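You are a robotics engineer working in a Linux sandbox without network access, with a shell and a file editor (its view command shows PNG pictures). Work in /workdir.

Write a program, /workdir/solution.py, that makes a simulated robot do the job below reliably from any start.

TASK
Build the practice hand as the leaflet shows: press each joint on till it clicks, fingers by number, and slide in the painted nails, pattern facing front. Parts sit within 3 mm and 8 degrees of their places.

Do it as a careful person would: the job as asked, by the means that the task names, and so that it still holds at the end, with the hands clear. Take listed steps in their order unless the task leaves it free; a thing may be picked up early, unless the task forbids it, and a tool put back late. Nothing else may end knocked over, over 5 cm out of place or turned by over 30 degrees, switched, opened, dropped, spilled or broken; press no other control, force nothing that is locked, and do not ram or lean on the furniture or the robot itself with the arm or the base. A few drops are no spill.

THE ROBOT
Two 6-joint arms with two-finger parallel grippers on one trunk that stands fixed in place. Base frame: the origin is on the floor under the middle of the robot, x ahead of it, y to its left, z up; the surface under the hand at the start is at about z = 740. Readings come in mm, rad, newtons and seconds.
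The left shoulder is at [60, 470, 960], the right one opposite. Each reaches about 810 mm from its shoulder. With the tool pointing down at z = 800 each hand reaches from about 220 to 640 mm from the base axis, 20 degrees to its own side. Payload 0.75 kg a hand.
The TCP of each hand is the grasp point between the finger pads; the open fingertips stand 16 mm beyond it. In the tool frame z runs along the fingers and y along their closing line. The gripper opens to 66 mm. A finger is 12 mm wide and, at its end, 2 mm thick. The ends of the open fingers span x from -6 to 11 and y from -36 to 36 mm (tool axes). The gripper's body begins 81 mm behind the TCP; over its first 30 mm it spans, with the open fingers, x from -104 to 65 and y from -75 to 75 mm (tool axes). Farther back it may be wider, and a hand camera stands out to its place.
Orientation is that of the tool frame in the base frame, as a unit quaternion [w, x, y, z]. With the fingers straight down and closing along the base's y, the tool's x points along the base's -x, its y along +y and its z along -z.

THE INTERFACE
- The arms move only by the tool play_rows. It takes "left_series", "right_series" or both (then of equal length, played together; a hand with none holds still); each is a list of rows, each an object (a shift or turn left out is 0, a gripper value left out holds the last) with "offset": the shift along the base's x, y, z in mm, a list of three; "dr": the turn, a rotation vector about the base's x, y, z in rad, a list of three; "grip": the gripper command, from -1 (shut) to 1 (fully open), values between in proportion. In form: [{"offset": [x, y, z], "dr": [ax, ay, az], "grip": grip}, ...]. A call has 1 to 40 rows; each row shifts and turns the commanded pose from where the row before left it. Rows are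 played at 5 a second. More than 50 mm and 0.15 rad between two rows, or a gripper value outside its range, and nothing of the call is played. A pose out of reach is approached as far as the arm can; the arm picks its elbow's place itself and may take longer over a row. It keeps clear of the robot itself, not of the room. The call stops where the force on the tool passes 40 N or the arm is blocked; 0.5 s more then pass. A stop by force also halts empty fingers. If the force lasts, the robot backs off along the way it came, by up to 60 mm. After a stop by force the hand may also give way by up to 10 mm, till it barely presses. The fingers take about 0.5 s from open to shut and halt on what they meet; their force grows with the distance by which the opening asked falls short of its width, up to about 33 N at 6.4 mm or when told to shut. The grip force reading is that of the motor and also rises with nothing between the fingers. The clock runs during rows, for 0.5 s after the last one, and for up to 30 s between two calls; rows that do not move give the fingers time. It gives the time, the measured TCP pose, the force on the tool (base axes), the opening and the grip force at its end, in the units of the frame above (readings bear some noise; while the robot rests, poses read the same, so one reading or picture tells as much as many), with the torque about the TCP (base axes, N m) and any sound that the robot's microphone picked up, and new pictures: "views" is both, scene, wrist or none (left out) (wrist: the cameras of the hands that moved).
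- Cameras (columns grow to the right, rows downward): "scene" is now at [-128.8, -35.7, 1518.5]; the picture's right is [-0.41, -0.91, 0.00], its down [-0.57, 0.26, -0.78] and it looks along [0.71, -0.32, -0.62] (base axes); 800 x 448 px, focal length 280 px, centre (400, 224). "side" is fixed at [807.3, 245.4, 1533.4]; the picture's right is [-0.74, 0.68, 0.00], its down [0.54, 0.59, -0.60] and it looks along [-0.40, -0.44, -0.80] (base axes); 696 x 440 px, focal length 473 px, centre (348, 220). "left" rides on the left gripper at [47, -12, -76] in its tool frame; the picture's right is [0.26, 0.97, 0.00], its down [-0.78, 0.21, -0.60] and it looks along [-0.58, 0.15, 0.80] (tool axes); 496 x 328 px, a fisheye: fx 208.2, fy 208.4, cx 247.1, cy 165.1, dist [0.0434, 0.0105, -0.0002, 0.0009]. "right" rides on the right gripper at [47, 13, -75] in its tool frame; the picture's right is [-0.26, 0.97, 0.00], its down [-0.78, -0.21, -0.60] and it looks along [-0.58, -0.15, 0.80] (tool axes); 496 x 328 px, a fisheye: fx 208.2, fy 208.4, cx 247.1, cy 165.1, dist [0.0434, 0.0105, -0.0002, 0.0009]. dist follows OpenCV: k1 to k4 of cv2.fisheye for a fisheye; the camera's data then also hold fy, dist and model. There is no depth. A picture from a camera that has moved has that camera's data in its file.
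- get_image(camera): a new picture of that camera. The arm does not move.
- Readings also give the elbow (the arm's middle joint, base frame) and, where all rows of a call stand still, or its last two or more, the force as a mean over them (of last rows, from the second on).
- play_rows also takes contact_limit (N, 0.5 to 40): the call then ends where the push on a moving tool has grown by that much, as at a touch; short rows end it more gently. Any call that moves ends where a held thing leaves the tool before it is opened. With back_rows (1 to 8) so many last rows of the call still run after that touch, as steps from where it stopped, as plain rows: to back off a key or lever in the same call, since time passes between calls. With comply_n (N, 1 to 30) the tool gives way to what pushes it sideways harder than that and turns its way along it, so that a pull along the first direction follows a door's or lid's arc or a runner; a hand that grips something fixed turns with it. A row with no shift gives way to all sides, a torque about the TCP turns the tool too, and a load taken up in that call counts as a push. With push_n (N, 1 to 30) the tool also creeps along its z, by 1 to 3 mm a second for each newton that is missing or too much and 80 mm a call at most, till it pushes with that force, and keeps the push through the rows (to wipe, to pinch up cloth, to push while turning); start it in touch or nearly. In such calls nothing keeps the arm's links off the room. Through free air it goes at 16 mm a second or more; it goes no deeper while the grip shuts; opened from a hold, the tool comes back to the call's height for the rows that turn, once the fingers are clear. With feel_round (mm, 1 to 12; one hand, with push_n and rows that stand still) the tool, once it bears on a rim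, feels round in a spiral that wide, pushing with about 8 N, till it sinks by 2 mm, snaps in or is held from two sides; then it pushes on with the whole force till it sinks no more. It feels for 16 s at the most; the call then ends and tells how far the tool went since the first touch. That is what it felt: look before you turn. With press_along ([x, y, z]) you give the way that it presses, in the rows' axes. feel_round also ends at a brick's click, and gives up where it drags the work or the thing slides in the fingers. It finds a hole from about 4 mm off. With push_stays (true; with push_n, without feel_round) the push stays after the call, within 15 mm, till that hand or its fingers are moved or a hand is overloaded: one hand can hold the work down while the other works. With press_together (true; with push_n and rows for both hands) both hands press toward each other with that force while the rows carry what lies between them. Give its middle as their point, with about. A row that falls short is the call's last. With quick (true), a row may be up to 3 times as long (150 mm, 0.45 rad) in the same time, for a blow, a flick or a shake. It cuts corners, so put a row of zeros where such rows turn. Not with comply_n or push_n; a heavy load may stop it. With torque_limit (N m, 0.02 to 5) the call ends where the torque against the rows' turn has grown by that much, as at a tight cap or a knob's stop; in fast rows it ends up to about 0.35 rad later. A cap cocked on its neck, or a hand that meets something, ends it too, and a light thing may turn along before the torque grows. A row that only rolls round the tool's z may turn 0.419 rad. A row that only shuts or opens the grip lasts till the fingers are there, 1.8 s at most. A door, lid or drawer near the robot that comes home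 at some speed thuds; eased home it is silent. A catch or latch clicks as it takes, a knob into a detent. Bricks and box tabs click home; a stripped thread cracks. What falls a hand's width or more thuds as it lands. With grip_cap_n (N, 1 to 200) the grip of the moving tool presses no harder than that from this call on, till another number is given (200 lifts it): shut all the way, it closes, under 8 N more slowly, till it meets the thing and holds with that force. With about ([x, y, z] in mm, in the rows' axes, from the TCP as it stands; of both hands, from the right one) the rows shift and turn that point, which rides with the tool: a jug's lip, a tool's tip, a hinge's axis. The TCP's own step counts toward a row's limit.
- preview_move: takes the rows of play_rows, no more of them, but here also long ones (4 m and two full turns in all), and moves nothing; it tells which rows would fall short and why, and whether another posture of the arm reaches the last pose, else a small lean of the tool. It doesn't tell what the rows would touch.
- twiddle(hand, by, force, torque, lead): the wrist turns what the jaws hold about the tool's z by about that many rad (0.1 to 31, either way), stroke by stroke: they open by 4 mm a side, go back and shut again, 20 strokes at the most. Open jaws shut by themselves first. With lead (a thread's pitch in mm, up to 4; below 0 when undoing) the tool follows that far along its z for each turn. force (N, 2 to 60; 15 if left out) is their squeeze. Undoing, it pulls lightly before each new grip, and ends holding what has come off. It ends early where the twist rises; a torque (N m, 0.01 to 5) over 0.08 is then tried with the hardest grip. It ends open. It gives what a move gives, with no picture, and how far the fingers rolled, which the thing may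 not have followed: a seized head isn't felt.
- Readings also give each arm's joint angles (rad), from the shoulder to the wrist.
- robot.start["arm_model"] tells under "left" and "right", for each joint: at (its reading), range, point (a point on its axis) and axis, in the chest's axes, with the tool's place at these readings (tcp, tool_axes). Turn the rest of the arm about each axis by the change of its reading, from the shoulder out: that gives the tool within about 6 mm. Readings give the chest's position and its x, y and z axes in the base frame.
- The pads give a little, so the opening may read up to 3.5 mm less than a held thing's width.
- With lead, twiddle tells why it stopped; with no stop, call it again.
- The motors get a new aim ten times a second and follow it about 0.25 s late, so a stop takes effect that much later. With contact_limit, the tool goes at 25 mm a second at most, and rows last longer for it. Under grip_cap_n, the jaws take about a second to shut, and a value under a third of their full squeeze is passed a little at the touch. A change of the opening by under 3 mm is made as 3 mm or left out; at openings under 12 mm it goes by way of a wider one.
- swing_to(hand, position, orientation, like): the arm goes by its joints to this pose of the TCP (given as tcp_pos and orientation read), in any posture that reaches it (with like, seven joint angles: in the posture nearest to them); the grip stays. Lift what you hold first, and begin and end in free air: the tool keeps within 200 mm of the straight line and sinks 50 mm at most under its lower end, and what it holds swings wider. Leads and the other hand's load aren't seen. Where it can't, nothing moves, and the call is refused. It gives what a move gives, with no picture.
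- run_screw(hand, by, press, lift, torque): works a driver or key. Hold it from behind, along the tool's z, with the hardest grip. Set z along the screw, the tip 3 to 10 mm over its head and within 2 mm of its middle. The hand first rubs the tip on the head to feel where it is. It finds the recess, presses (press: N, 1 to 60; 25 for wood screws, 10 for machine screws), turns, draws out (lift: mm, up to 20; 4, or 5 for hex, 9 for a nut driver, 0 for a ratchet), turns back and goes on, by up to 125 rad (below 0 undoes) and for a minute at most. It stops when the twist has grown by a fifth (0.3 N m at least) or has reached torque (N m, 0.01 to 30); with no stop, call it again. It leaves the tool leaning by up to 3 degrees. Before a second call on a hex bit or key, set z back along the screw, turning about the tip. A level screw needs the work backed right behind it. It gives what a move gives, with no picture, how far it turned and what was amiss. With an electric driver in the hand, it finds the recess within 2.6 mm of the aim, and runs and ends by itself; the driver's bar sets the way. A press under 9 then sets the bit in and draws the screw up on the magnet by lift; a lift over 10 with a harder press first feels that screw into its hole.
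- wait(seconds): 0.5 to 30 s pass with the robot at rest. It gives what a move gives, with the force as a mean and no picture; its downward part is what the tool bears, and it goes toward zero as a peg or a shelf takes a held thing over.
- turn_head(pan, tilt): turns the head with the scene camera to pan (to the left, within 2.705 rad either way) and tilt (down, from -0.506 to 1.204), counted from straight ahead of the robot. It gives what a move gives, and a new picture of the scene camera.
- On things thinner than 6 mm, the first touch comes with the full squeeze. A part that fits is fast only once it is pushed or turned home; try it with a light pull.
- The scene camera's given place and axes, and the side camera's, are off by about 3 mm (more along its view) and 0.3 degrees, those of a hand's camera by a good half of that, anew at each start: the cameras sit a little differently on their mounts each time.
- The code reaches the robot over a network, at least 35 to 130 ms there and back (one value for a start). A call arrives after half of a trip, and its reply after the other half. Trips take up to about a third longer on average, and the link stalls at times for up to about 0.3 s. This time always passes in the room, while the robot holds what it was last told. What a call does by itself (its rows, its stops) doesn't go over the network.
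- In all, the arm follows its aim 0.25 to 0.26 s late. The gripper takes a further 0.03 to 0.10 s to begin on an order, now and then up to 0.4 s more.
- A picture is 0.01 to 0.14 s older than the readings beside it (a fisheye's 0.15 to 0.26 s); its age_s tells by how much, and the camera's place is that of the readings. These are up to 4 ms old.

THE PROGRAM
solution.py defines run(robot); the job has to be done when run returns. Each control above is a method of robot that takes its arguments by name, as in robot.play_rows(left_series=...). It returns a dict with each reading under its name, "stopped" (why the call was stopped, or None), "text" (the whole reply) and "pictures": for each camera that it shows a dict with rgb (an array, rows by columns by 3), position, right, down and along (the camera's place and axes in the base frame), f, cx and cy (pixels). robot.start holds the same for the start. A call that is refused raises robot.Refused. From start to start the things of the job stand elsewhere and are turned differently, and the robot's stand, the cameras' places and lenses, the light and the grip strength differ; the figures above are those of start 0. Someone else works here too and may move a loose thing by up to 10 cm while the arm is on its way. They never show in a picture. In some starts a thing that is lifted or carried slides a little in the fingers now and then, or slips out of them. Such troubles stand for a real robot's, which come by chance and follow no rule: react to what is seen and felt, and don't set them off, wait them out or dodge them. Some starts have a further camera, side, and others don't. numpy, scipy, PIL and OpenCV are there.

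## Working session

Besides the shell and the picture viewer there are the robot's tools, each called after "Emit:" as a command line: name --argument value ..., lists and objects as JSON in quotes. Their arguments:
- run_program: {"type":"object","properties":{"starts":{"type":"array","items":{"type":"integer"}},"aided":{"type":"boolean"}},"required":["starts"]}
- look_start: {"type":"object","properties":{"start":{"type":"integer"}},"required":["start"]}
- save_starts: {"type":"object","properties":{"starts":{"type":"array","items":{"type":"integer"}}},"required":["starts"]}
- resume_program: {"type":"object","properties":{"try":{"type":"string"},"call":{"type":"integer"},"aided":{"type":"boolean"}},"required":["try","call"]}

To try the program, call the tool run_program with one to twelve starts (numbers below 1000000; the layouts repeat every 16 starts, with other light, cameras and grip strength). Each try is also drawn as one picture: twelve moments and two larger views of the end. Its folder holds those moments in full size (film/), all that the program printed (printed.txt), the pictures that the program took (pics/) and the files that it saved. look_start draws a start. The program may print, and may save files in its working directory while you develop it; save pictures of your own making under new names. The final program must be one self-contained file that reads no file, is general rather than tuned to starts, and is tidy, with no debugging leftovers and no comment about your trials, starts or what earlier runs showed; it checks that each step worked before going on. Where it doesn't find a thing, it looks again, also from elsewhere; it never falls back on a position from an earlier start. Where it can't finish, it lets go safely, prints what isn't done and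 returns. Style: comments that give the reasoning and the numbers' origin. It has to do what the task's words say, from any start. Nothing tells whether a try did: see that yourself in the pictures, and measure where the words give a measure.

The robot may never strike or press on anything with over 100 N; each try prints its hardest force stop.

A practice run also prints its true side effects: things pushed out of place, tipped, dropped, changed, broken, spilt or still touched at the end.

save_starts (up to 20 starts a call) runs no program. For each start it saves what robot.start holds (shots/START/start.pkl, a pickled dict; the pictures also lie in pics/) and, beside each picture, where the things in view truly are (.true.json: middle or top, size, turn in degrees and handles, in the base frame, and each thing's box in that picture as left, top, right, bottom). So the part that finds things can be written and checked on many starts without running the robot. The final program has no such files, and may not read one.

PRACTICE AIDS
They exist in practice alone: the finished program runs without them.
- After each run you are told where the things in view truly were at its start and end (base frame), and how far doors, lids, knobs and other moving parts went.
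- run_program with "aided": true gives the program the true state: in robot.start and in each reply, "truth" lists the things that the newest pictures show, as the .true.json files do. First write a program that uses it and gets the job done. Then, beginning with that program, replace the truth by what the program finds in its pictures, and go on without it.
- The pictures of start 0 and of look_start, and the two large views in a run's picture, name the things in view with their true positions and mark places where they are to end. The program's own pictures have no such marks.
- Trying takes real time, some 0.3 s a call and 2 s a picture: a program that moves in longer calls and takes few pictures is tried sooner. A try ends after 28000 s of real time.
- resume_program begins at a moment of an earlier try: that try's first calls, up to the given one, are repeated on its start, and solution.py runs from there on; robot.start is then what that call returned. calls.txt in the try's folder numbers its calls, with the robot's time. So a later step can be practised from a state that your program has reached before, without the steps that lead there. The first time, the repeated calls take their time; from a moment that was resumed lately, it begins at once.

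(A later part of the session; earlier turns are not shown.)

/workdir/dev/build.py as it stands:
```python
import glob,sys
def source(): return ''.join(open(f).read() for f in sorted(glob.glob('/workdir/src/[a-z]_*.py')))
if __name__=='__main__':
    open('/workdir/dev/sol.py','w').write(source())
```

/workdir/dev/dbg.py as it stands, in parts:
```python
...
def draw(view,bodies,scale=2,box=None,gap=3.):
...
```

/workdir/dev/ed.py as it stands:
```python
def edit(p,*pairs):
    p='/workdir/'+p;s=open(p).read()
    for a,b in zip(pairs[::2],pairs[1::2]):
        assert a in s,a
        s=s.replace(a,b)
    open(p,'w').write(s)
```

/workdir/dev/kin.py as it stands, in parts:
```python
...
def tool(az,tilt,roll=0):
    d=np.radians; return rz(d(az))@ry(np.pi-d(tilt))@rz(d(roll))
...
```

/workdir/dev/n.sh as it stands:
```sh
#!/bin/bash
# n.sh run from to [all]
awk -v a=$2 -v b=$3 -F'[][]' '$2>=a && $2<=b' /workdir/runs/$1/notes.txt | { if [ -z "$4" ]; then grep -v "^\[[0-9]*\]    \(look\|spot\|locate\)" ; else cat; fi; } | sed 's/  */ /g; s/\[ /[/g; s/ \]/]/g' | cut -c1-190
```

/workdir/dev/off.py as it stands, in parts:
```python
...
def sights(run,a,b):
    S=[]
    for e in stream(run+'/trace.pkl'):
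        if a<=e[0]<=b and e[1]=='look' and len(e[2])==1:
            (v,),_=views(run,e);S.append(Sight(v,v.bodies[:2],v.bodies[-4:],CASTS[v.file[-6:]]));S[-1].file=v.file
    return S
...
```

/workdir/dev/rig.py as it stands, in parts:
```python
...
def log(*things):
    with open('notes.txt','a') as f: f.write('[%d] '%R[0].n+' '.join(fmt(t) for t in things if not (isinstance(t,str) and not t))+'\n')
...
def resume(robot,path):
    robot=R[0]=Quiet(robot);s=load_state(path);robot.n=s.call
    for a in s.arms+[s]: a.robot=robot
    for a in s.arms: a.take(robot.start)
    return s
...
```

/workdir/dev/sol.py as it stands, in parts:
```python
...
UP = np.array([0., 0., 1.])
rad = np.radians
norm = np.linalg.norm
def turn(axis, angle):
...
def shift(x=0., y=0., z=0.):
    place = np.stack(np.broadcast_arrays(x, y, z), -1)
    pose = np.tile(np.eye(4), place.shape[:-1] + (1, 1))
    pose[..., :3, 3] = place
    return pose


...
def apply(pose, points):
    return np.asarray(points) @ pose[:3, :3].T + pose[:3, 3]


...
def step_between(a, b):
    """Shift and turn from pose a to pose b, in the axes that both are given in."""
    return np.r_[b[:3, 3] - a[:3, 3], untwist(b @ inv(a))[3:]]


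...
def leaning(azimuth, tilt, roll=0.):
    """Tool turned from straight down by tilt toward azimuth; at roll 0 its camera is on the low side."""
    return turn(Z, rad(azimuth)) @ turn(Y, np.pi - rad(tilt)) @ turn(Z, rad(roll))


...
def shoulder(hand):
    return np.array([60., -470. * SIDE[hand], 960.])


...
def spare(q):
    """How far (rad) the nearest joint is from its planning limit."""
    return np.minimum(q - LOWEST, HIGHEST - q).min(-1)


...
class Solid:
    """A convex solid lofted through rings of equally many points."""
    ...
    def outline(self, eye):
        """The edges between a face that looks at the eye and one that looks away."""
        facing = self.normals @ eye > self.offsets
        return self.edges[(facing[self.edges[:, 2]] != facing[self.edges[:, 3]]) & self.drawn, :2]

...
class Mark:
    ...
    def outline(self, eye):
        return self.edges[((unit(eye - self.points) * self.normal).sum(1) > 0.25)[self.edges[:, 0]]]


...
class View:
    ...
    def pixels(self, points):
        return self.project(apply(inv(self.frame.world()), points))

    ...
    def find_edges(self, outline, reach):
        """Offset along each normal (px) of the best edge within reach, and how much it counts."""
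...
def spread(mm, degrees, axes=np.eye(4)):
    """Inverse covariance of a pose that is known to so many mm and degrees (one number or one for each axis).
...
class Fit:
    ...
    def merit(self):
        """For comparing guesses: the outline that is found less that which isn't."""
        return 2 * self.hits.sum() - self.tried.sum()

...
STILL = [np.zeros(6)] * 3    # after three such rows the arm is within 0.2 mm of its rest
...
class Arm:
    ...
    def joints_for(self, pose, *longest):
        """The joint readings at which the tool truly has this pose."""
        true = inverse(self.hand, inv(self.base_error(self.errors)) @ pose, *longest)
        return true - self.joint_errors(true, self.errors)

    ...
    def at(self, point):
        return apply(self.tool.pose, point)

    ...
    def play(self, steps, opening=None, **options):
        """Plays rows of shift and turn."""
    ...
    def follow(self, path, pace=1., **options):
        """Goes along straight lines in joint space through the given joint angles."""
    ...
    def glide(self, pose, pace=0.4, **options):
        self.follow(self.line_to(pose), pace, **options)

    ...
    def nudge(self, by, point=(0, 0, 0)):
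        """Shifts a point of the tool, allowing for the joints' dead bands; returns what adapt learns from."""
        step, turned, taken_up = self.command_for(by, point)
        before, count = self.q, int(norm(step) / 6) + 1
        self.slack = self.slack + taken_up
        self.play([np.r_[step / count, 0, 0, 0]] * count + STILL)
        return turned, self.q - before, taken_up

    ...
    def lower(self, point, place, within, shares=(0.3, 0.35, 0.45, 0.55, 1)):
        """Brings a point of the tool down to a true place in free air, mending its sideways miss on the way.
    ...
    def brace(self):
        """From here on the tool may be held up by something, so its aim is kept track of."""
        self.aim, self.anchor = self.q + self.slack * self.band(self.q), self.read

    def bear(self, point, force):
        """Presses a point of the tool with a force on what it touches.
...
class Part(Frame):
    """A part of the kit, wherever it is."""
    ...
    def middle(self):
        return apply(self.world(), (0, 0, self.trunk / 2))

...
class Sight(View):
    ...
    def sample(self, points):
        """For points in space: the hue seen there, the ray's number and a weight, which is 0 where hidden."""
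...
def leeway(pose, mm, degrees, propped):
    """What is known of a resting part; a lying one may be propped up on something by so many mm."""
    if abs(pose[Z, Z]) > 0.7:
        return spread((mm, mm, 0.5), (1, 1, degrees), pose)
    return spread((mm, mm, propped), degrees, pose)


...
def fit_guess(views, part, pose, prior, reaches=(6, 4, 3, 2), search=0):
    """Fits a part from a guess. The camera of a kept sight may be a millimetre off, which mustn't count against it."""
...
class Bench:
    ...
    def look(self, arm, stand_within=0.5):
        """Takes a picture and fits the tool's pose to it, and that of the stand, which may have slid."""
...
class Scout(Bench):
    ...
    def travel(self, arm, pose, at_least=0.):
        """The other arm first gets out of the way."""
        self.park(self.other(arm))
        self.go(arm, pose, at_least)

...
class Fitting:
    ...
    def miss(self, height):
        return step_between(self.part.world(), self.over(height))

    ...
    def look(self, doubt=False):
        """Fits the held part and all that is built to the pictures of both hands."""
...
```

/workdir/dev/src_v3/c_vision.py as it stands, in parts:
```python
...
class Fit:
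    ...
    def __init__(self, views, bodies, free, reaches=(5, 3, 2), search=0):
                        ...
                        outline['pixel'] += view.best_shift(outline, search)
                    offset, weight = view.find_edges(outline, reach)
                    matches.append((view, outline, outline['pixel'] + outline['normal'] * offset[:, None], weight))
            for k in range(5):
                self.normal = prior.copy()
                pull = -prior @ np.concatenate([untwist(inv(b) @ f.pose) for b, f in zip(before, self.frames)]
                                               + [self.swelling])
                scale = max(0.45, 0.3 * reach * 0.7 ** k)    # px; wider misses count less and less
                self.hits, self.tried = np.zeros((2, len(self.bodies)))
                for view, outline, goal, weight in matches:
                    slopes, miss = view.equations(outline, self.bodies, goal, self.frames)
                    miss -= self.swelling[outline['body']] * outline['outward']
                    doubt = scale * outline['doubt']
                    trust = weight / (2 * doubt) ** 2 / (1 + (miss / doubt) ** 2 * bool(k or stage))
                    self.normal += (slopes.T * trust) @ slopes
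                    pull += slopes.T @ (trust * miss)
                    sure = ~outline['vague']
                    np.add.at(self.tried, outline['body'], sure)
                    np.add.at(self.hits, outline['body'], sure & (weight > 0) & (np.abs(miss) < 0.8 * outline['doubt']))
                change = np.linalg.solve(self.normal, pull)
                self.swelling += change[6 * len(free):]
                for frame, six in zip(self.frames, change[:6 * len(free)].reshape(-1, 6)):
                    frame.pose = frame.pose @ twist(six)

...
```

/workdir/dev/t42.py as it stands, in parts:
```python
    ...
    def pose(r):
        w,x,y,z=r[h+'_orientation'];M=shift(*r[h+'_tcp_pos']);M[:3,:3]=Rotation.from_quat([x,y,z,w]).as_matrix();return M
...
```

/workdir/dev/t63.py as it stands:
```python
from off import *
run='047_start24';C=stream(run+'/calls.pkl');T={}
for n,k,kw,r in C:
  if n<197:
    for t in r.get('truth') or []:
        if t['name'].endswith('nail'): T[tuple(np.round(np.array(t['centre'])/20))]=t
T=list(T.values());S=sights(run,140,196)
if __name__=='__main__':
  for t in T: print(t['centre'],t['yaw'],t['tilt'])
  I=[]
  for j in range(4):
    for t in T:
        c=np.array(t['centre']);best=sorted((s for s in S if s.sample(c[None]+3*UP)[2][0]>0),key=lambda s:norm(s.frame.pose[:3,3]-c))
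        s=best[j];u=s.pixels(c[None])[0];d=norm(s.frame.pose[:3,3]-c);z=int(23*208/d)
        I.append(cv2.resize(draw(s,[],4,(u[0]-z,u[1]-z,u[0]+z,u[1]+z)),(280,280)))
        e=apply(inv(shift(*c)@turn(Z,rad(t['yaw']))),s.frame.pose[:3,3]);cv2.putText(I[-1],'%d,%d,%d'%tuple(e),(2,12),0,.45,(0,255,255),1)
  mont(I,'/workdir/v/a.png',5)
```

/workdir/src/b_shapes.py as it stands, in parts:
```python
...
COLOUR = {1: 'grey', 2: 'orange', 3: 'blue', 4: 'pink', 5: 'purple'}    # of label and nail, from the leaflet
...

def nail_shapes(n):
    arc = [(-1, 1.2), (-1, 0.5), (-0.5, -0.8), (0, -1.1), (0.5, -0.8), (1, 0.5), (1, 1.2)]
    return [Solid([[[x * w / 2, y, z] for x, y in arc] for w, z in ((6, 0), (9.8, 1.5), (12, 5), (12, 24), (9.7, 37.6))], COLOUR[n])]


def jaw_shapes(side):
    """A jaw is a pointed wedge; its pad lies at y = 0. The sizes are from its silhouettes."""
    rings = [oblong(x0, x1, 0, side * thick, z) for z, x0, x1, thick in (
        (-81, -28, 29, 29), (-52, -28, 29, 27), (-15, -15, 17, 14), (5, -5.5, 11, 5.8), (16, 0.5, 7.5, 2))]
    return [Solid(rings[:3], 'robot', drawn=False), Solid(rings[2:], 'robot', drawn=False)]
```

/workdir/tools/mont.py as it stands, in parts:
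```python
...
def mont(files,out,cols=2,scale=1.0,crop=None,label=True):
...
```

View /workdir/v/a.png

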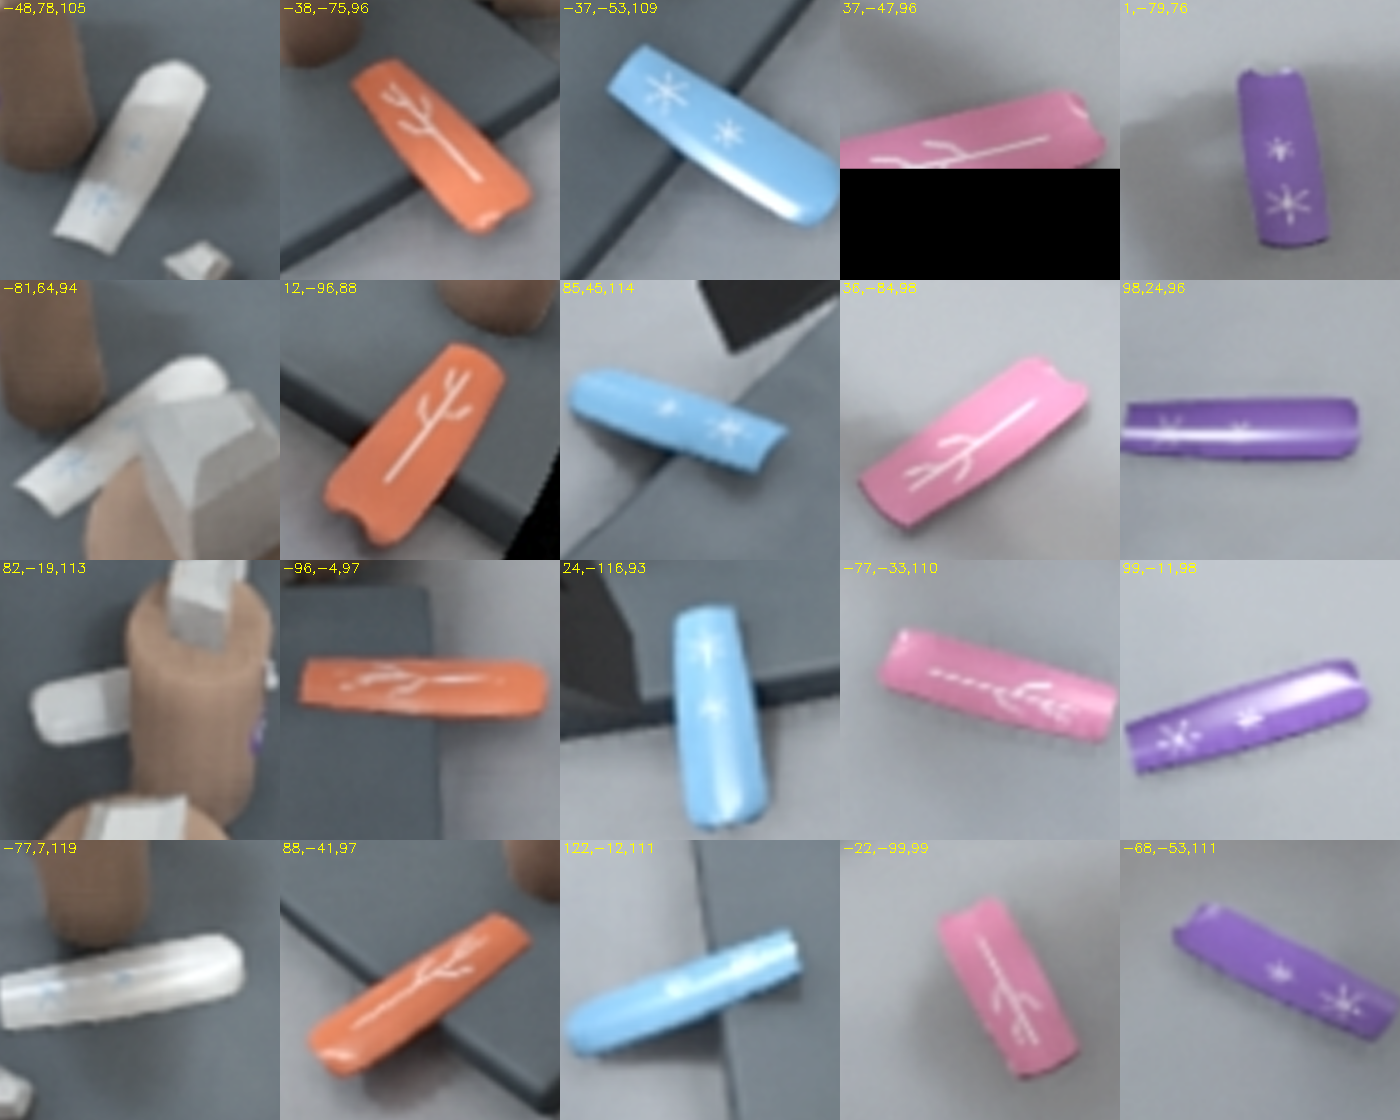

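```bash
cd /workdir && cat > dev/t64.py <<'E'
from t63 import *
def shapes(n,P):
    def ring(x):
        a=abs(x);y=P['y0']+P['sag']*(a/6)**2
        z0=np.interp(a,(0,2,P['top'],P['w']),(0,P['f2'],P['f5'],P['f6']));z1=P['L'] if a<=P['top'] else P['z6']
        return [[x,y-P['t']/2,z0],[x,y+P['t']/2,z0],[x,y+P['t']/2,z1],[x,y-P['t']/2,z1]]
    w,t=P['w'],P['top']
    return [Solid([ring(x) for x in xs],COLOUR[n] if n>1 else 'white',ends) for xs,ends in (((-w,-t,-2),(True,False)),((-2,0,2),(False,False)),((2,t,w),(False,True)))]
P=dict(y0=-.8,sag=2.,t=.6,w=6,top=4.85,f2=.05,f5=1.2,f6=4.5,L=37.6,z6=24)
NA=[]
for t,n,tilt in zip(T,(1,2,3,4,5),(-90,-90,-71,90,90)):
    c=np.array(t['centre']);p=Part('nail',n);p.pose=shift(*c)@turn(Z,rad(t['yaw']))@turn(X,rad(tilt))@shift(z=-18.8)
    V=sorted((s for s in S if s.sample(c[None]+3*UP)[2][0]>0),key=lambda s:norm(s.frame.pose[:3,3]-c))[:5]
    if n==1: V=[V[0],V[3]]
    NA.append((p,V))
def dress(p,P): p.shapes=shapes(p.number,P);p.solids=p.shapes
def score(p,V,keep=False):
    M=p.pose;C=[v.frame.pose for v in V]
    for v in V: v.bodies=v.fixtures+[p]
    Fit(V,[p],{p:leeway(p.pose,2,5,1.5),**{v.frame:spread(.7,.01) for v in V}},(4,3,2) if keep else (2,));s=N=0
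    for v in V:
        o=v.outline([p],1.5)
        if o: off,w=v.find_edges(o,2);s+=np.sum((w>0)*np.exp(-.5*(off/.6)**2));N+=len(off)
    if not keep:
        p.pose=M
        for v,c in zip(V,C): v.frame.pose=c
    return s/N
if __name__=='__main__':
  for rnd in range(3):
    for p,V in NA: dress(p,P);score(p,V,True)
    def tot(P):
        for p,V in NA: dress(p,P)
        return np.mean([score(p,V) for p,V in NA[1:]])
    best=tot(P)
    for k,d in dict(sag=.3,t=.2,w=.12,top=.15,f2=.2,f5=.3,f6=.8,L=.3,z6=2.5).items():
        for sg in (1,-1):
            Q=dict(P);Q[k]+=sg*d/(1+rnd*.4)
            if Q['t']<.15 or Q['f2']<0: continue
            s=tot(Q)
            if s>best: best,P=s,Q;break
    print(round(best,3),{k:round(v,2) for k,v in P.items()})
  I=[]
  for p,V in NA[1:]:
    dress(p,P);score(p,V,True)
    for s in V[:4]:
        c=p.middle();u=s.pixels(c[None])[0];z=int(23*208/norm(s.frame.pose[:3,3]-c));I.append(cv2.resize(draw(s,[p],4,(u[0]-z,u[1]-z,u[0]+z,u[1]+z),1.5),(300,300)))
  mont(I,'/workdir/v/a.png',4)
E
cd dev && time python t64.py
```

```text
0.904 {'y0': -0.8, 'sag': 1.7, 't': 0.4, 'w': 5.88, 'top': 4.7, 'f2': 0.05, 'f5': 0.9, 'f6': 3.7, 'L': 37.9, 'z6': 21.5}
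0.911 {'y0': -0.8, 'sag': 1.49, 't': 0.26, 'w': 5.88, 'top': 4.81, 'f2': 0.05, 'f5': 0.69, 'f6': 3.7, 'L': 38.11, 'z6': 21.5}
0.912 {'y0': -0.8, 'sag': 1.49, 't': 0.26, 'w': 5.88, 'top': 4.72, 'f2': 0.05, 'f5': 0.69, 'f6': 4.14, 'L': 38.11, 'z6': 21.5}
real	0m9.050s
user	0m10.177s
sys	0m0.302s
```

View /workdir/v/a.png

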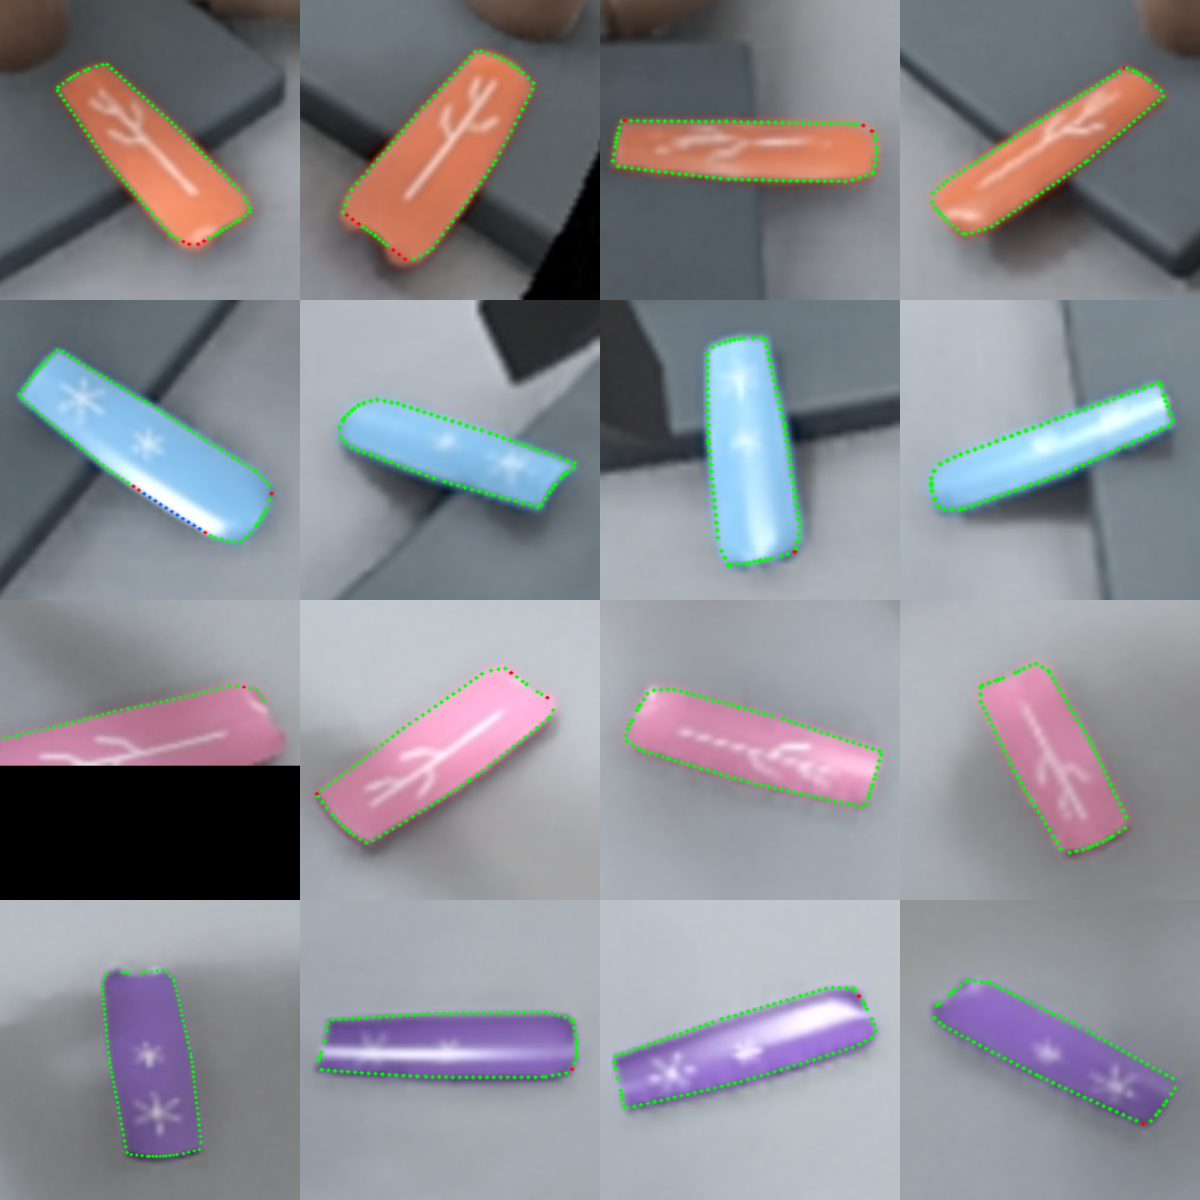

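```bash
cd /workdir && cat > dev/t65.py <<'E'
import t64
from t64 import *
def shapes(n,P):
    prof=((P['w0'],0),(P['w1'],P['z1']),(P['w'],P['z2']),(P['w'],P['z3']),(P['wt'],P['L']))
    return [Solid([[[x*w/2,P['sag']*(x*x-.5),z] for x in (m-1/3,m,m+1/3)] for w,z in prof],COLOUR[n] if n>1 else 'white') for m in (-2/3,0,2/3)]
t64.shapes=shapes
P=dict(sag=1.7,w0=6,w1=9.8,z1=1.,w=12,z2=4.5,z3=22,wt=9.6,L=38)
if __name__=='__main__':
  for rnd in range(4):
    for p,V in NA: dress(p,P);score(p,V,True)
    def tot(P):
        for p,V in NA: dress(p,P)
        return np.mean([score(p,V) for p,V in NA[1:]])
    best=tot(P)
    for k,d in dict(sag=.25,w0=.8,w1=.5,z1=.3,w=.2,z2=.8,z3=2.5,wt=.3,L=.3).items():
        for sg in (1,-1):
            Q=dict(P);Q[k]+=sg*d/(1+rnd*.3)
            s=tot(Q)
            if s>best: best,P=s,Q;break
    print(round(best,3),{k:round(v,2) for k,v in P.items()})
  far=sights(run,100,146) or sights('046_start24',100,146)
  mid=shift(z=19);turns=[mid@t@inv(mid) for t in (np.eye(4),turn(Z,np.pi),turn(X,np.pi),turn(Y,np.pi))]
  for p,V in NA:
    dress(p,P);M=p.pose
    for W in (V,V[:1],V[1:2],V[2:3],V[3:4]):
        if not W: continue
        out=[]
        for t in turns:
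            for v in W: v.bodies=v.fixtures+[p]
            f=fit_guess(W,p,M@t,leeway(M@t,2,5,1.5),(4,3,2));out.append('%d/%d'%(f.merit(),f.tried.sum()))
        print(p.name,len(W),apply(inv(M),W[0].frame.pose[:3,3]).round(),*out)
E
cd dev && time python t65.py
```

```text
0.845 {'sag': 1.95, 'w0': 6, 'w1': 10.3, 'z1': 1.3, 'w': 12, 'z2': 4.5, 'z3': 22, 'wt': 9.6, 'L': 38}
0.847 {'sag': 1.76, 'w0': 6.62, 'w1': 10.3, 'z1': 1.53, 'w': 12, 'z2': 4.5, 'z3': 22, 'wt': 9.6, 'L': 38}
0.873 {'sag': 1.91, 'w0': 6.62, 'w1': 10.3, 'z1': 1.72, 'w': 12.12, 'z2': 4.0, 'z3': 22, 'wt': 9.6, 'L': 37.81}
0.87 {'sag': 2.05, 'w0': 6.62, 'w1': 10.3, 'z1': 1.88, 'w': 12.12, 'z2': 4.42, 'z3': 22, 'wt': 9.6, 'L': 37.81}
nail 1 2 [ -53. -102.   95.] 15/15 10/14 5/13 15/17
nail 1 1 [ -53. -102.   95.] 8/8 6/8 2/8 11/11
nail 1 1 [ -83. -114.   24.] 7/7 6/6 4/6 7/9
nail 2 5 [-41. -97. -55.] 49/67 8/34 8/36 43/65
nail 2 1 [-41. -97. -55.] 13/15 7/9 5/9 10/10
nail 2 1 [ 10. -89. -75.] 7/7 4/6 -1/7 6/6
nail 2 1 [-99. -97.  16.] 17/19 2/4 2/4 18/18
nail 2 1 [ 87. -97. -20.] 16/18 4/8 4/6 11/11
nail 3 5 [ -40. -119.    6.] 37/39 25/29 21/33 27/39
nail 3 1 [ -40. -119.    6.] 10/10 8/8 7/9 8/10
nail 3 1 [ 82. -93. 103.] 5/5 4/4 2/6 7/9
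nail 3 1 [  23. -125.  -58.] 9/9 5/9 7/7 2/6
nail 3 1 [ 119. -109.   47.] 8/8 3/5 3/5 5/7
nail 4 5 [38. 96. 64.] 28/30 21/51 34/50 32/36
nail 4 1 [38. 96. 64.] 1/1 0/0 2/4 1/1
nail 4 1 [ 37.  98. 100.] 8/8 7/7 15/19 10/10
nail 4 1 [-77. 112.  50.] 5/9 16/18 7/7 7/9
nail 4 1 [-22. 101. 116.] 4/6 4/4 5/9 8/8
nail 5 5 [-8. 76. 96.] 35/37 54/70 34/60 35/39
nail 5 1 [-8. 76. 96.] 8/8 1/7 8/16 6/12
nail 5 1 [ 91. 101.  -5.] 7/7 19/19 4/4 6/6
nail 5 1 [ 90. 103.  32.] 7/7 12/12 21/25 4/6
nail 5 1 [-80. 107.  68.] 5/5 4/6 6/8 8/8
real	0m12.852s
user	0m14.999s
sys	0m0.315s
```

```bash
cd /workdir && python - <<'E'
s=open('dev/t65.py').read()
s=s.replace("[[[x*w/2,P['sag']*(x*x-.5),z] for x in (m-1/3,m,m+1/3)] for w,z in prof]","[[[(m+x/3)*w/2,P['sag']*((m+x/3)**2-.5)+y*P['t'],z] for x,y in ((-1,-1),(1,-1),(1,1),(-1,1))] for w,z in prof]").replace("P=dict(sag","P=dict(t=.2,sag").replace("dict(sag=.25","dict(t=.05,sag=.25")
open('dev/t65.py','w').write(s)
E
cd dev && time python t65.py
```

```text
0.905 {'t': 0.15, 'sag': 1.7, 'w0': 6, 'w1': 9.8, 'z1': 1.0, 'w': 11.8, 'z2': 3.7, 'z3': 22, 'wt': 9.6, 'L': 38}
0.91 {'t': 0.15, 'sag': 1.51, 'w0': 6, 'w1': 9.8, 'z1': 1.0, 'w': 11.8, 'z2': 3.7, 'z3': 22, 'wt': 9.37, 'L': 38}
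0.916 {'t': 0.12, 'sag': 1.35, 'w0': 5.5, 'w1': 10.11, 'z1': 1.0, 'w': 11.8, 'z2': 3.7, 'z3': 22, 'wt': 9.37, 'L': 37.81}
0.915 {'t': 0.12, 'sag': 1.35, 'w0': 5.5, 'w1': 10.11, 'z1': 1.0, 'w': 11.8, 'z2': 3.7, 'z3': 22, 'wt': 9.37, 'L': 37.81}
nail 1 2 [ -49. -105.   95.] 80/82 46/52 41/57 53/85
nail 1 1 [ -49. -105.   95.] 38/38 19/25 19/27 23/41
nail 1 1 [ -80. -116.   24.] 43/45 25/27 27/29 34/44
nail 2 5 [-40. -97. -55.] 154/208 68/118 53/115 79/203
nail 2 1 [-40. -97. -55.] 43/43 23/29 23/27 16/40
nail 2 1 [ 10. -89. -76.] 39/39 5/21 6/16 16/34
nail 2 1 [-98. -98.  17.] 44/44 26/28 28/28 39/43
nail 2 1 [ 87. -97. -21.] 43/43 29/29 22/26 33/43
nail 3 5 [ -39. -120.    7.] 179/197 86/114 78/122 136/196
nail 3 1 [ -39. -120.    7.] 36/48 19/31 7/31 21/49
nail 3 1 [ 85. -91. 102.] 36/36 19/21 16/26 32/36
nail 3 1 [  24. -125.  -57.] 36/38 23/25 17/23 19/37
nail 3 1 [ 121. -107.   46.] 37/39 21/21 22/22 35/39
nail 4 5 [46. 92. 64.] 107/107 168/184 83/191 82/112
nail 4 1 [46. 92. 64.] 5/5 12/12 18/20 3/5
nail 4 1 [ 46.  94. 101.] 24/24 15/23 20/38 25/27
nail 4 1 [-67. 119.  49.] 30/30 24/26 25/27 27/29
nail 4 1 [-14. 103. 116.] 23/23 19/21 15/29 23/25
nail 5 5 [-12.  76.  96.] 137/137 131/159 108/172 105/143
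nail 5 1 [-12.  76.  96.] 27/27 25/27 20/28 29/31
nail 5 1 [ 84. 107.  -7.] 28/28 21/23 30/34 28/28
nail 5 1 [ 83. 110.  29.] 28/28 30/32 23/29 27/29
nail 5 1 [-86. 102.  68.] 26/26 31/33 25/25 26/28
real	0m14.702s
user	0m16.834s
sys	0m0.278s
```

```bash
cd /workdir && cat > dev/t66.py <<'E'
from t64 import *
P={'y0': -0.8, 'sag': 1.6, 't': 0.3, 'w': 5.9, 'top': 4.75, 'f2': 0.05, 'f5': 0.7, 'f6': 3.9, 'L': 38, 'z6': 21.5}
far=sights('047_start24',100,146);print(len(far))
mid=shift(z=19);turns=[mid@t@inv(mid) for t in (np.eye(4),turn(Z,np.pi),turn(X,np.pi),turn(Y,np.pi))]
for p,V in NA:
    dress(p,P);score(p,V,True);M=p.pose
    for W in (V,V[:1],V[1:2],V[2:3],V[3:4]):
        if not W: continue
        out=[]
        for t in turns:
            for v in W: v.bodies=v.fixtures+[p]
            f=fit_guess(W,p,M@t,leeway(M@t,2,5,1.5),(4,3,2));out.append('%d/%d'%(f.tried.sum()-f.hits.sum(),f.tried.sum()))
        print(p.name,len(W),apply(inv(M),W[0].frame.pose[:3,3]).round(),*out)
E
cd dev && time python t66.py
```

```text
0
nail 1 2 [ -48. -104.   96.] 0/100 1/91 20/95 14/99
nail 1 1 [ -48. -104.   96.] 0/48 1/45 11/45 9/48
nail 1 1 [ -79. -117.   26.] 0/52 0/47 8/50 6/52
nail 2 5 [-41. -96. -55.] 28/244 43/231 72/226 61/243
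nail 2 1 [-41. -96. -55.] 0/51 6/48 13/48 10/51
nail 2 1 [ 10. -88. -76.] 3/47 7/42 9/37 11/45
nail 2 1 [-98. -98.  16.] 0/49 0/45 5/44 2/50
nail 2 1 [ 87. -97. -22.] 0/49 0/50 8/48 5/50
nail 3 5 [ -39. -120.    7.] 7/229 10/193 31/218 27/230
nail 3 1 [ -39. -120.    7.] 6/59 6/55 16/54 16/58
nail 3 1 [ 85. -92. 102.] 0/41 1/39 2/40 2/42
nail 3 1 [  24. -125.  -57.] 0/47 0/46 8/46 7/47
nail 3 1 [ 121. -107.   46.] 0/42 2/38 0/39 0/41
nail 4 5 [47. 91. 65.] 0/205 15/221 37/205 36/206
nail 4 1 [47. 91. 65.] 0/23 0/20 1/10 3/25
nail 4 1 [ 46.  93. 101.] 0/41 3/33 13/49 8/47
nail 4 1 [-66. 119.  50.] 0/50 1/41 3/37 5/50
nail 4 1 [-14. 102. 116.] 0/42 4/32 1/31 7/41
nail 5 5 [-12.  75.  96.] 0/240 11/174 6/168 40/240
nail 5 1 [-12.  75.  96.] 0/53 5/40 5/38 11/48
nail 5 1 [ 84. 107.  -6.] 0/48 0/32 2/40 3/48
nail 5 1 [ 84. 109.  30.] 0/46 0/37 4/37 6/49
nail 5 1 [-85. 102.  69.] 0/45 0/44 2/32 5/44
real	0m3.815s
user	0m5.092s
sys	0m0.230s
```

```bash
cd /workdir && python - <<'E'
import sys;sys.path.insert(0,'dev')
from ed import edit
edit('src/c_vision.py',"""                self.hits, self.tried = np.zeros((2, len(self.bodies)))
""","""                self.hits, self.tried = np.zeros((2, len(self.bodies)))
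                self.misses = []    # px, of the edges that were found
""","""                    np.add.at(self.tried, outline['body'], sure)
""","""                    self.misses += list(miss[sure & (weight > 0)])
                    np.add.at(self.tried, outline['body'], sure)
""")
s=open('dev/t66.py').read()
s=s.replace("'%d/%d'%(f.tried.sum()-f.hits.sum(),f.tried.sum())","'%.2f'%np.sqrt(np.mean(np.minimum(np.square(f.misses),1)))")
open('dev/t66.py','w').write(s)
E
python dev/build.py; cd dev && time python t66.py
```

```text
0
nail 1 2 [ -48. -104.   96.] 0.17 0.25 0.57 0.56
nail 1 1 [ -48. -104.   96.] 0.18 0.27 0.61 0.57
nail 1 1 [ -79. -117.   26.] 0.14 0.23 0.54 0.52
nail 2 5 [-41. -96. -55.] 0.26 0.41 0.66 0.56
nail 2 1 [-41. -96. -55.] 0.22 0.45 0.61 0.58
nail 2 1 [ 10. -88. -76.] 0.34 0.47 0.49 0.62
nail 2 1 [-98. -98.  16.] 0.17 0.21 0.51 0.46
nail 2 1 [ 87. -97. -22.] 0.19 0.18 0.53 0.48
nail 3 5 [ -39. -120.    7.] 0.22 0.31 0.54 0.48
nail 3 1 [ -39. -120.    7.] 0.20 0.23 0.61 0.58
nail 3 1 [ 85. -92. 102.] 0.12 0.25 0.42 0.46
nail 3 1 [  24. -125.  -57.] 0.15 0.24 0.56 0.49
nail 3 1 [ 121. -107.   46.] 0.19 0.31 0.38 0.33
nail 4 5 [47. 91. 65.] 0.17 0.39 0.57 0.54
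nail 4 1 [47. 91. 65.] 0.17 0.23 0.44 0.40
nail 4 1 [ 46.  93. 101.] 0.18 0.43 0.54 0.54
nail 4 1 [-66. 119.  50.] 0.11 0.25 0.25 0.48
nail 4 1 [-14. 102. 116.] 0.11 0.41 0.30 0.54
nail 5 5 [-12.  75.  96.] 0.19 0.36 0.35 0.56
nail 5 1 [-12.  75.  96.] 0.17 0.44 0.45 0.60
nail 5 1 [ 84. 107.  -6.] 0.18 0.16 0.39 0.48
nail 5 1 [ 84. 109.  30.] 0.17 0.21 0.41 0.50
nail 5 1 [-85. 102.  69.] 0.20 0.24 0.33 0.50
real	0m3.875s
user	0m5.126s
sys	0m0.208s
```

```bash
cd /workdir && python - <<'E'
import sys,re;sys.path.insert(0,'dev')
from ed import edit
s=open('src/b_shapes.py').read()
a=s.index('def nail_shapes');b=s.index('def jaw_shapes')
s=s[:a]+'''def nail_shapes(n):
    """A shell that is hollow behind, in three strips; its foot is rounded and its free end tapers."""
    def section(x):
        foot, top = {5.9: (3.9, 21.5), 4.75: (0.7, 38)}.get(abs(x), (0, 38))
        return [[x, 1.6 * (x / 6) ** 2 + y, z] for y, z in ((-0.95, foot), (-0.65, foot), (-0.65, top), (-0.95, top))]

    return [Solid([section(x) for x in strip], COLOUR[n], (strip[0] < -2, strip[2] > 2))
            for strip in ((-5.9, -4.75, -2), (-2, 0, 2), (2, 4.75, 5.9))]


'''+s[b:]
open('src/b_shapes.py','w').write(s)
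E
python dev/build.py
cat > dev/x45.py <<'E'
from rig import *
def truth(job,c):
    T=[t for t in job.robot.truth if t['name'].endswith('nail')];return min(T,key=lambda t:norm(t['centre']-c))
def pinch(job,arm,c,pitch,roll,lean,cap,ends,to=None):
    t=truth(job,c);c=np.array(t['centre']);yaw=t['yaw']+(0 if ends else 90)
    out=np.degrees(np.arctan2(*(c-shoulder('right'))[1::-1]))
    if np.cos(rad(yaw-out))<0: yaw+=180
    R_=turn(Z,rad(yaw))@turn(X,rad(lean))@leaning(0,pitch,roll)
    cx=3.5+(0 if pitch==0 else 4 if roll==0 else -5)
    goal=shift(c[0],c[1],740+2.5)@R_@shift(-cx,0,-16)
    sp=spare(arm.joints_for(goal))
    if sp<0: log('unreachable',pitch,roll,sp);return c
    op=47 if ends else 21
    arm.glide(shift(z=25)@arm.tool.pose);arm.follow([arm.joints_for(shift(z=30)@goal)],opening=op);job.look(arm);arm.glide(shift(z=14)@goal)
    arm.lower((0,0,0),goal[:3,3]+1.5*UP,1.5,(.45,.6,1));arm.brace();owed=0;pt=np.array([cx,0,16.])
    for k in range(8):
        was=arm.at(pt)[2];arm.nudge(-1.5*UP,pt);owed=max(0,owed+1.5-(was-arm.at(pt)[2]))
        if owed>2: break
    f=arm.force;arm.bear(pt,-1*UP);z=arm.at(pt)[2];before=arm.tool.pose
    arm.play(STILL*2,0,grip_cap_n=cap);w=arm.width;ff=arm.reply['right_finger_force'];mv=step_between(before,arm.tool.pose)[:3]
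    try:
        arm.glide(shift(z=25)@arm.tool.pose);t1=truth(job,c)
        arm.follow([arm.q+[0.2,-.15,0,0,0,0]]);arm.follow([arm.q-[0.2,-.15,0,0,0,0]]);t2=truth(job,c+20*UP)
        log('RES',str((pitch,roll,lean,cap,ends)),'k',k,'z',z,'f',f[2],'w',w,ff,mv,'held' if t2['centre'][2]>752 else 'LOST',arm.width,str((t1['centre'][2],t1['tilt'],t2['tilt'])))
        if to is not None:
            goal=shift(to[0],to[1],742.5)@turn(Z,rad(to[2]))@leaning(0,pitch,roll)@shift(-cx,0,-16);arm.follow([arm.joints_for(shift(z=30)@goal)]);c=np.r_[to[:2],741]
        arm.glide(shift(z=3)@goal)
    except Stopped: log('RES',str((pitch,roll,lean,cap,ends)),'k',k,'z',z,'f',f[2],'w',w,ff,mv,'SPRANG')
    arm.play(STILL,op,grip_cap_n=200);arm.glide(shift(z=20)@arm.tool.pose);job.look(arm);return np.array(truth(job,c)['centre'])
def experiment(robot,path,tests):
    job=resume(robot,path);arm=job.arms[0]
    try:
        c=np.array([311,-167,741.]);job.travel(arm,shift(*c)@leaning(0,0)@shift(z=-60));job.look(arm)
        c=pinch(job,arm,c,0,0,0,5,0,(375,-40,54))
        for t in tests: c=pinch(job,arm,c,*t)
    except Exception: print(traceback.format_exc()[-900:])
E
cat > solution.py <<'E'
import sys; sys.path.insert(0,'/workdir/dev')
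from x45 import experiment
def run(robot): experiment(robot,'046_start24/s0146.pkl',[(12,0,0,5,0),(25,0,0,5,0),(35,0,0,5,0),(25,180,0,5,0),(25,0,0,9,0),(0,0,6,5,0),(0,0,11,5,0),(20,0,6,5,0),(0,0,0,5,1),(10,0,0,3,0),(10,0,0,200,0)])
E
```

```text
(no output)
```

Emit:
resume_program --try "046_start24" --call 146 --aided true

```text
start 24: the program ran to its end; ended at 695 s after 195 calls; force stops 0; side effects: none; picture: runs/048_start24/film.png
truly, at the start (base frame, mm): wrist cuff middle [485.0, 155.0, 759.0], turned 166.0 degrees; painted nail middle [605.0, -238.0, 769.0], turned -90.0 degrees; painted nail middle [605.0, -198.0, 769.0], turned -90.0 degrees; painted nail middle [605.0, -158.0, 769.0], turned -90.0 degrees; painted nail middle [605.0, -278.0, 769.0], turned -90.0 degrees; practice palm middle [588.0, 138.0, 795.0], turned -90.0 degrees; practice thumb middle [458.0, -363.0, 748.0], turned 130.0 degrees; practice fingertip middle [581.0, -202.0, 757.0], turned 1.0 degrees; practice finger middle [475.0, -158.0, 774.0], turned -90.0 degrees; practice fingertip middle [560.0, -162.0, 757.0], turned 41.0 degrees; practice finger middle [475.0, -318.0, 779.0], turned -90.0 degrees; practice fingertip middle [518.0, 50.0, 757.0], turned 162.0 degrees; practice finger middle [475.0, -198.0, 776.0], turned -90.0 degrees; practice fingertip middle [688.0, -198.0, 749.0], turned -179.0 degrees; practice finger middle [475.0, -238.0, 770.0], turned -90.0 degrees; practice fingertip middle [561.0, -277.0, 757.0], turned -116.0 degrees
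truly, at the end (base frame, mm): wrist cuff middle [485.0, 155.0, 759.0], turned 166.0 degrees; painted nail middle [439.0, -320.0, 749.0], turned -94.0 degrees; painted nail middle [432.0, -78.0, 747.0], turned -87.0 degrees; painted nail middle [381.0, -228.0, 741.0], turned -89.0 degrees; painted nail middle [355.0, -51.0, 741.0], turned -41.0 degrees; practice palm middle [588.0, 138.0, 795.0], turned -90.0 degrees; practice thumb middle [458.0, -363.0, 748.0], turned 130.0 degrees; practice fingertip middle [580.0, -202.0, 757.0], turned 1.0 degrees; practice finger middle [474.0, -158.0, 774.0], turned -90.0 degrees; practice fingertip middle [560.0, -162.0, 757.0], turned 41.0 degrees; practice finger middle [474.0, -318.0, 779.0], turned -90.0 degrees; practice fingertip middle [518.0, 50.0, 757.0], turned 162.0 degrees; practice finger middle [474.0, -198.0, 776.0], turned -90.0 degrees; practice fingertip middle [688.0, -198.0, 749.0], turned -179.0 degrees; practice finger middle [474.0, -238.0, 770.0], turned -90.0 degrees; practice fingertip middle [560.0, -278.0, 757.0], turned -116.0 degrees
```

```bash
cd /workdir && dev/n.sh $(ls runs | tail -1) 0 2000 | cut -c1-170
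```

```text
[164] RES (0, 0, 0, 5, 0) k 3.0 z 739.8 f 7.9 w 11.0 5.4 [0.5 1.1 -0.4] held 11.0 (764.0, 90, 90)
[184] RES (12, 0, 0, 5, 0) k 2.0 z 740.5 f 3.9 w 11.0 6.6 [-2.5 1.4 0.1] held 11.0 (762.0, 90, 91)
[203] RES (25, 0, 0, 5, 0) k 2.0 z 741.1 f 4.4 w 11.0 12.5 [1.9 -0.7 -0.2] held 11.0 (762.0, 89, 90)
[207] unreachable 35.0 0.0 -0.2
[207] unreachable 25.0 180.0 -0.2
[222] RES (25, 0, 0, 9, 0) k 2.0 z 741.0 f 5.5 w 1.5 11.2 [0.5 -0.4 0.1] held 1.5 (767.0, 90, 90)
[241] RES (0, 0, 6, 5, 0) k 2.0 z 740.9 f 7.4 w 8.4 5.6 [3.7 -2.2 -0.3] LOST 0.0 (741.0, 90, 90)
[261] RES (0, 0, 11, 5, 0) k 3.0 z 742.0 f 6.6 w 0.4 0.0 [0.4 -0.1 0.1] LOST 0.4 (741.0, 90, 90)
[278] TEXT ['stopped in row 4 (right hand): the held thing left the tool; the commanded pose is now the measured one'] stopped in row 4 (right hand): the held 
[278] RES (20, 0, 6, 5, 0) k 2.0 z 741.6 f 5.5 w 2.7 8.1 [1.1 0.6 2.5] SPRANG
[297] RES (0, 0, 0, 5, 1) k 3.0 z 740.1 f 5.0 w 37.6 6.9 [0.8 1.1 -0.4] held 37.6 (761.0, 89, 91)
[317] RES (10, 0, 0, 3, 0) k 3.0 z 740.0 f 5.6 w 11.4 4.4 [3.3 -2.9 0.1] held 11.0 (763.0, 89, 90)
[337] RES (10, 0, 0, 200, 0) k 3.0 z 740.0 f 5.2 w 10.6 32.7 [3.1 0.5 0.2] held 10.6 (762.0, 90, 91)
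```

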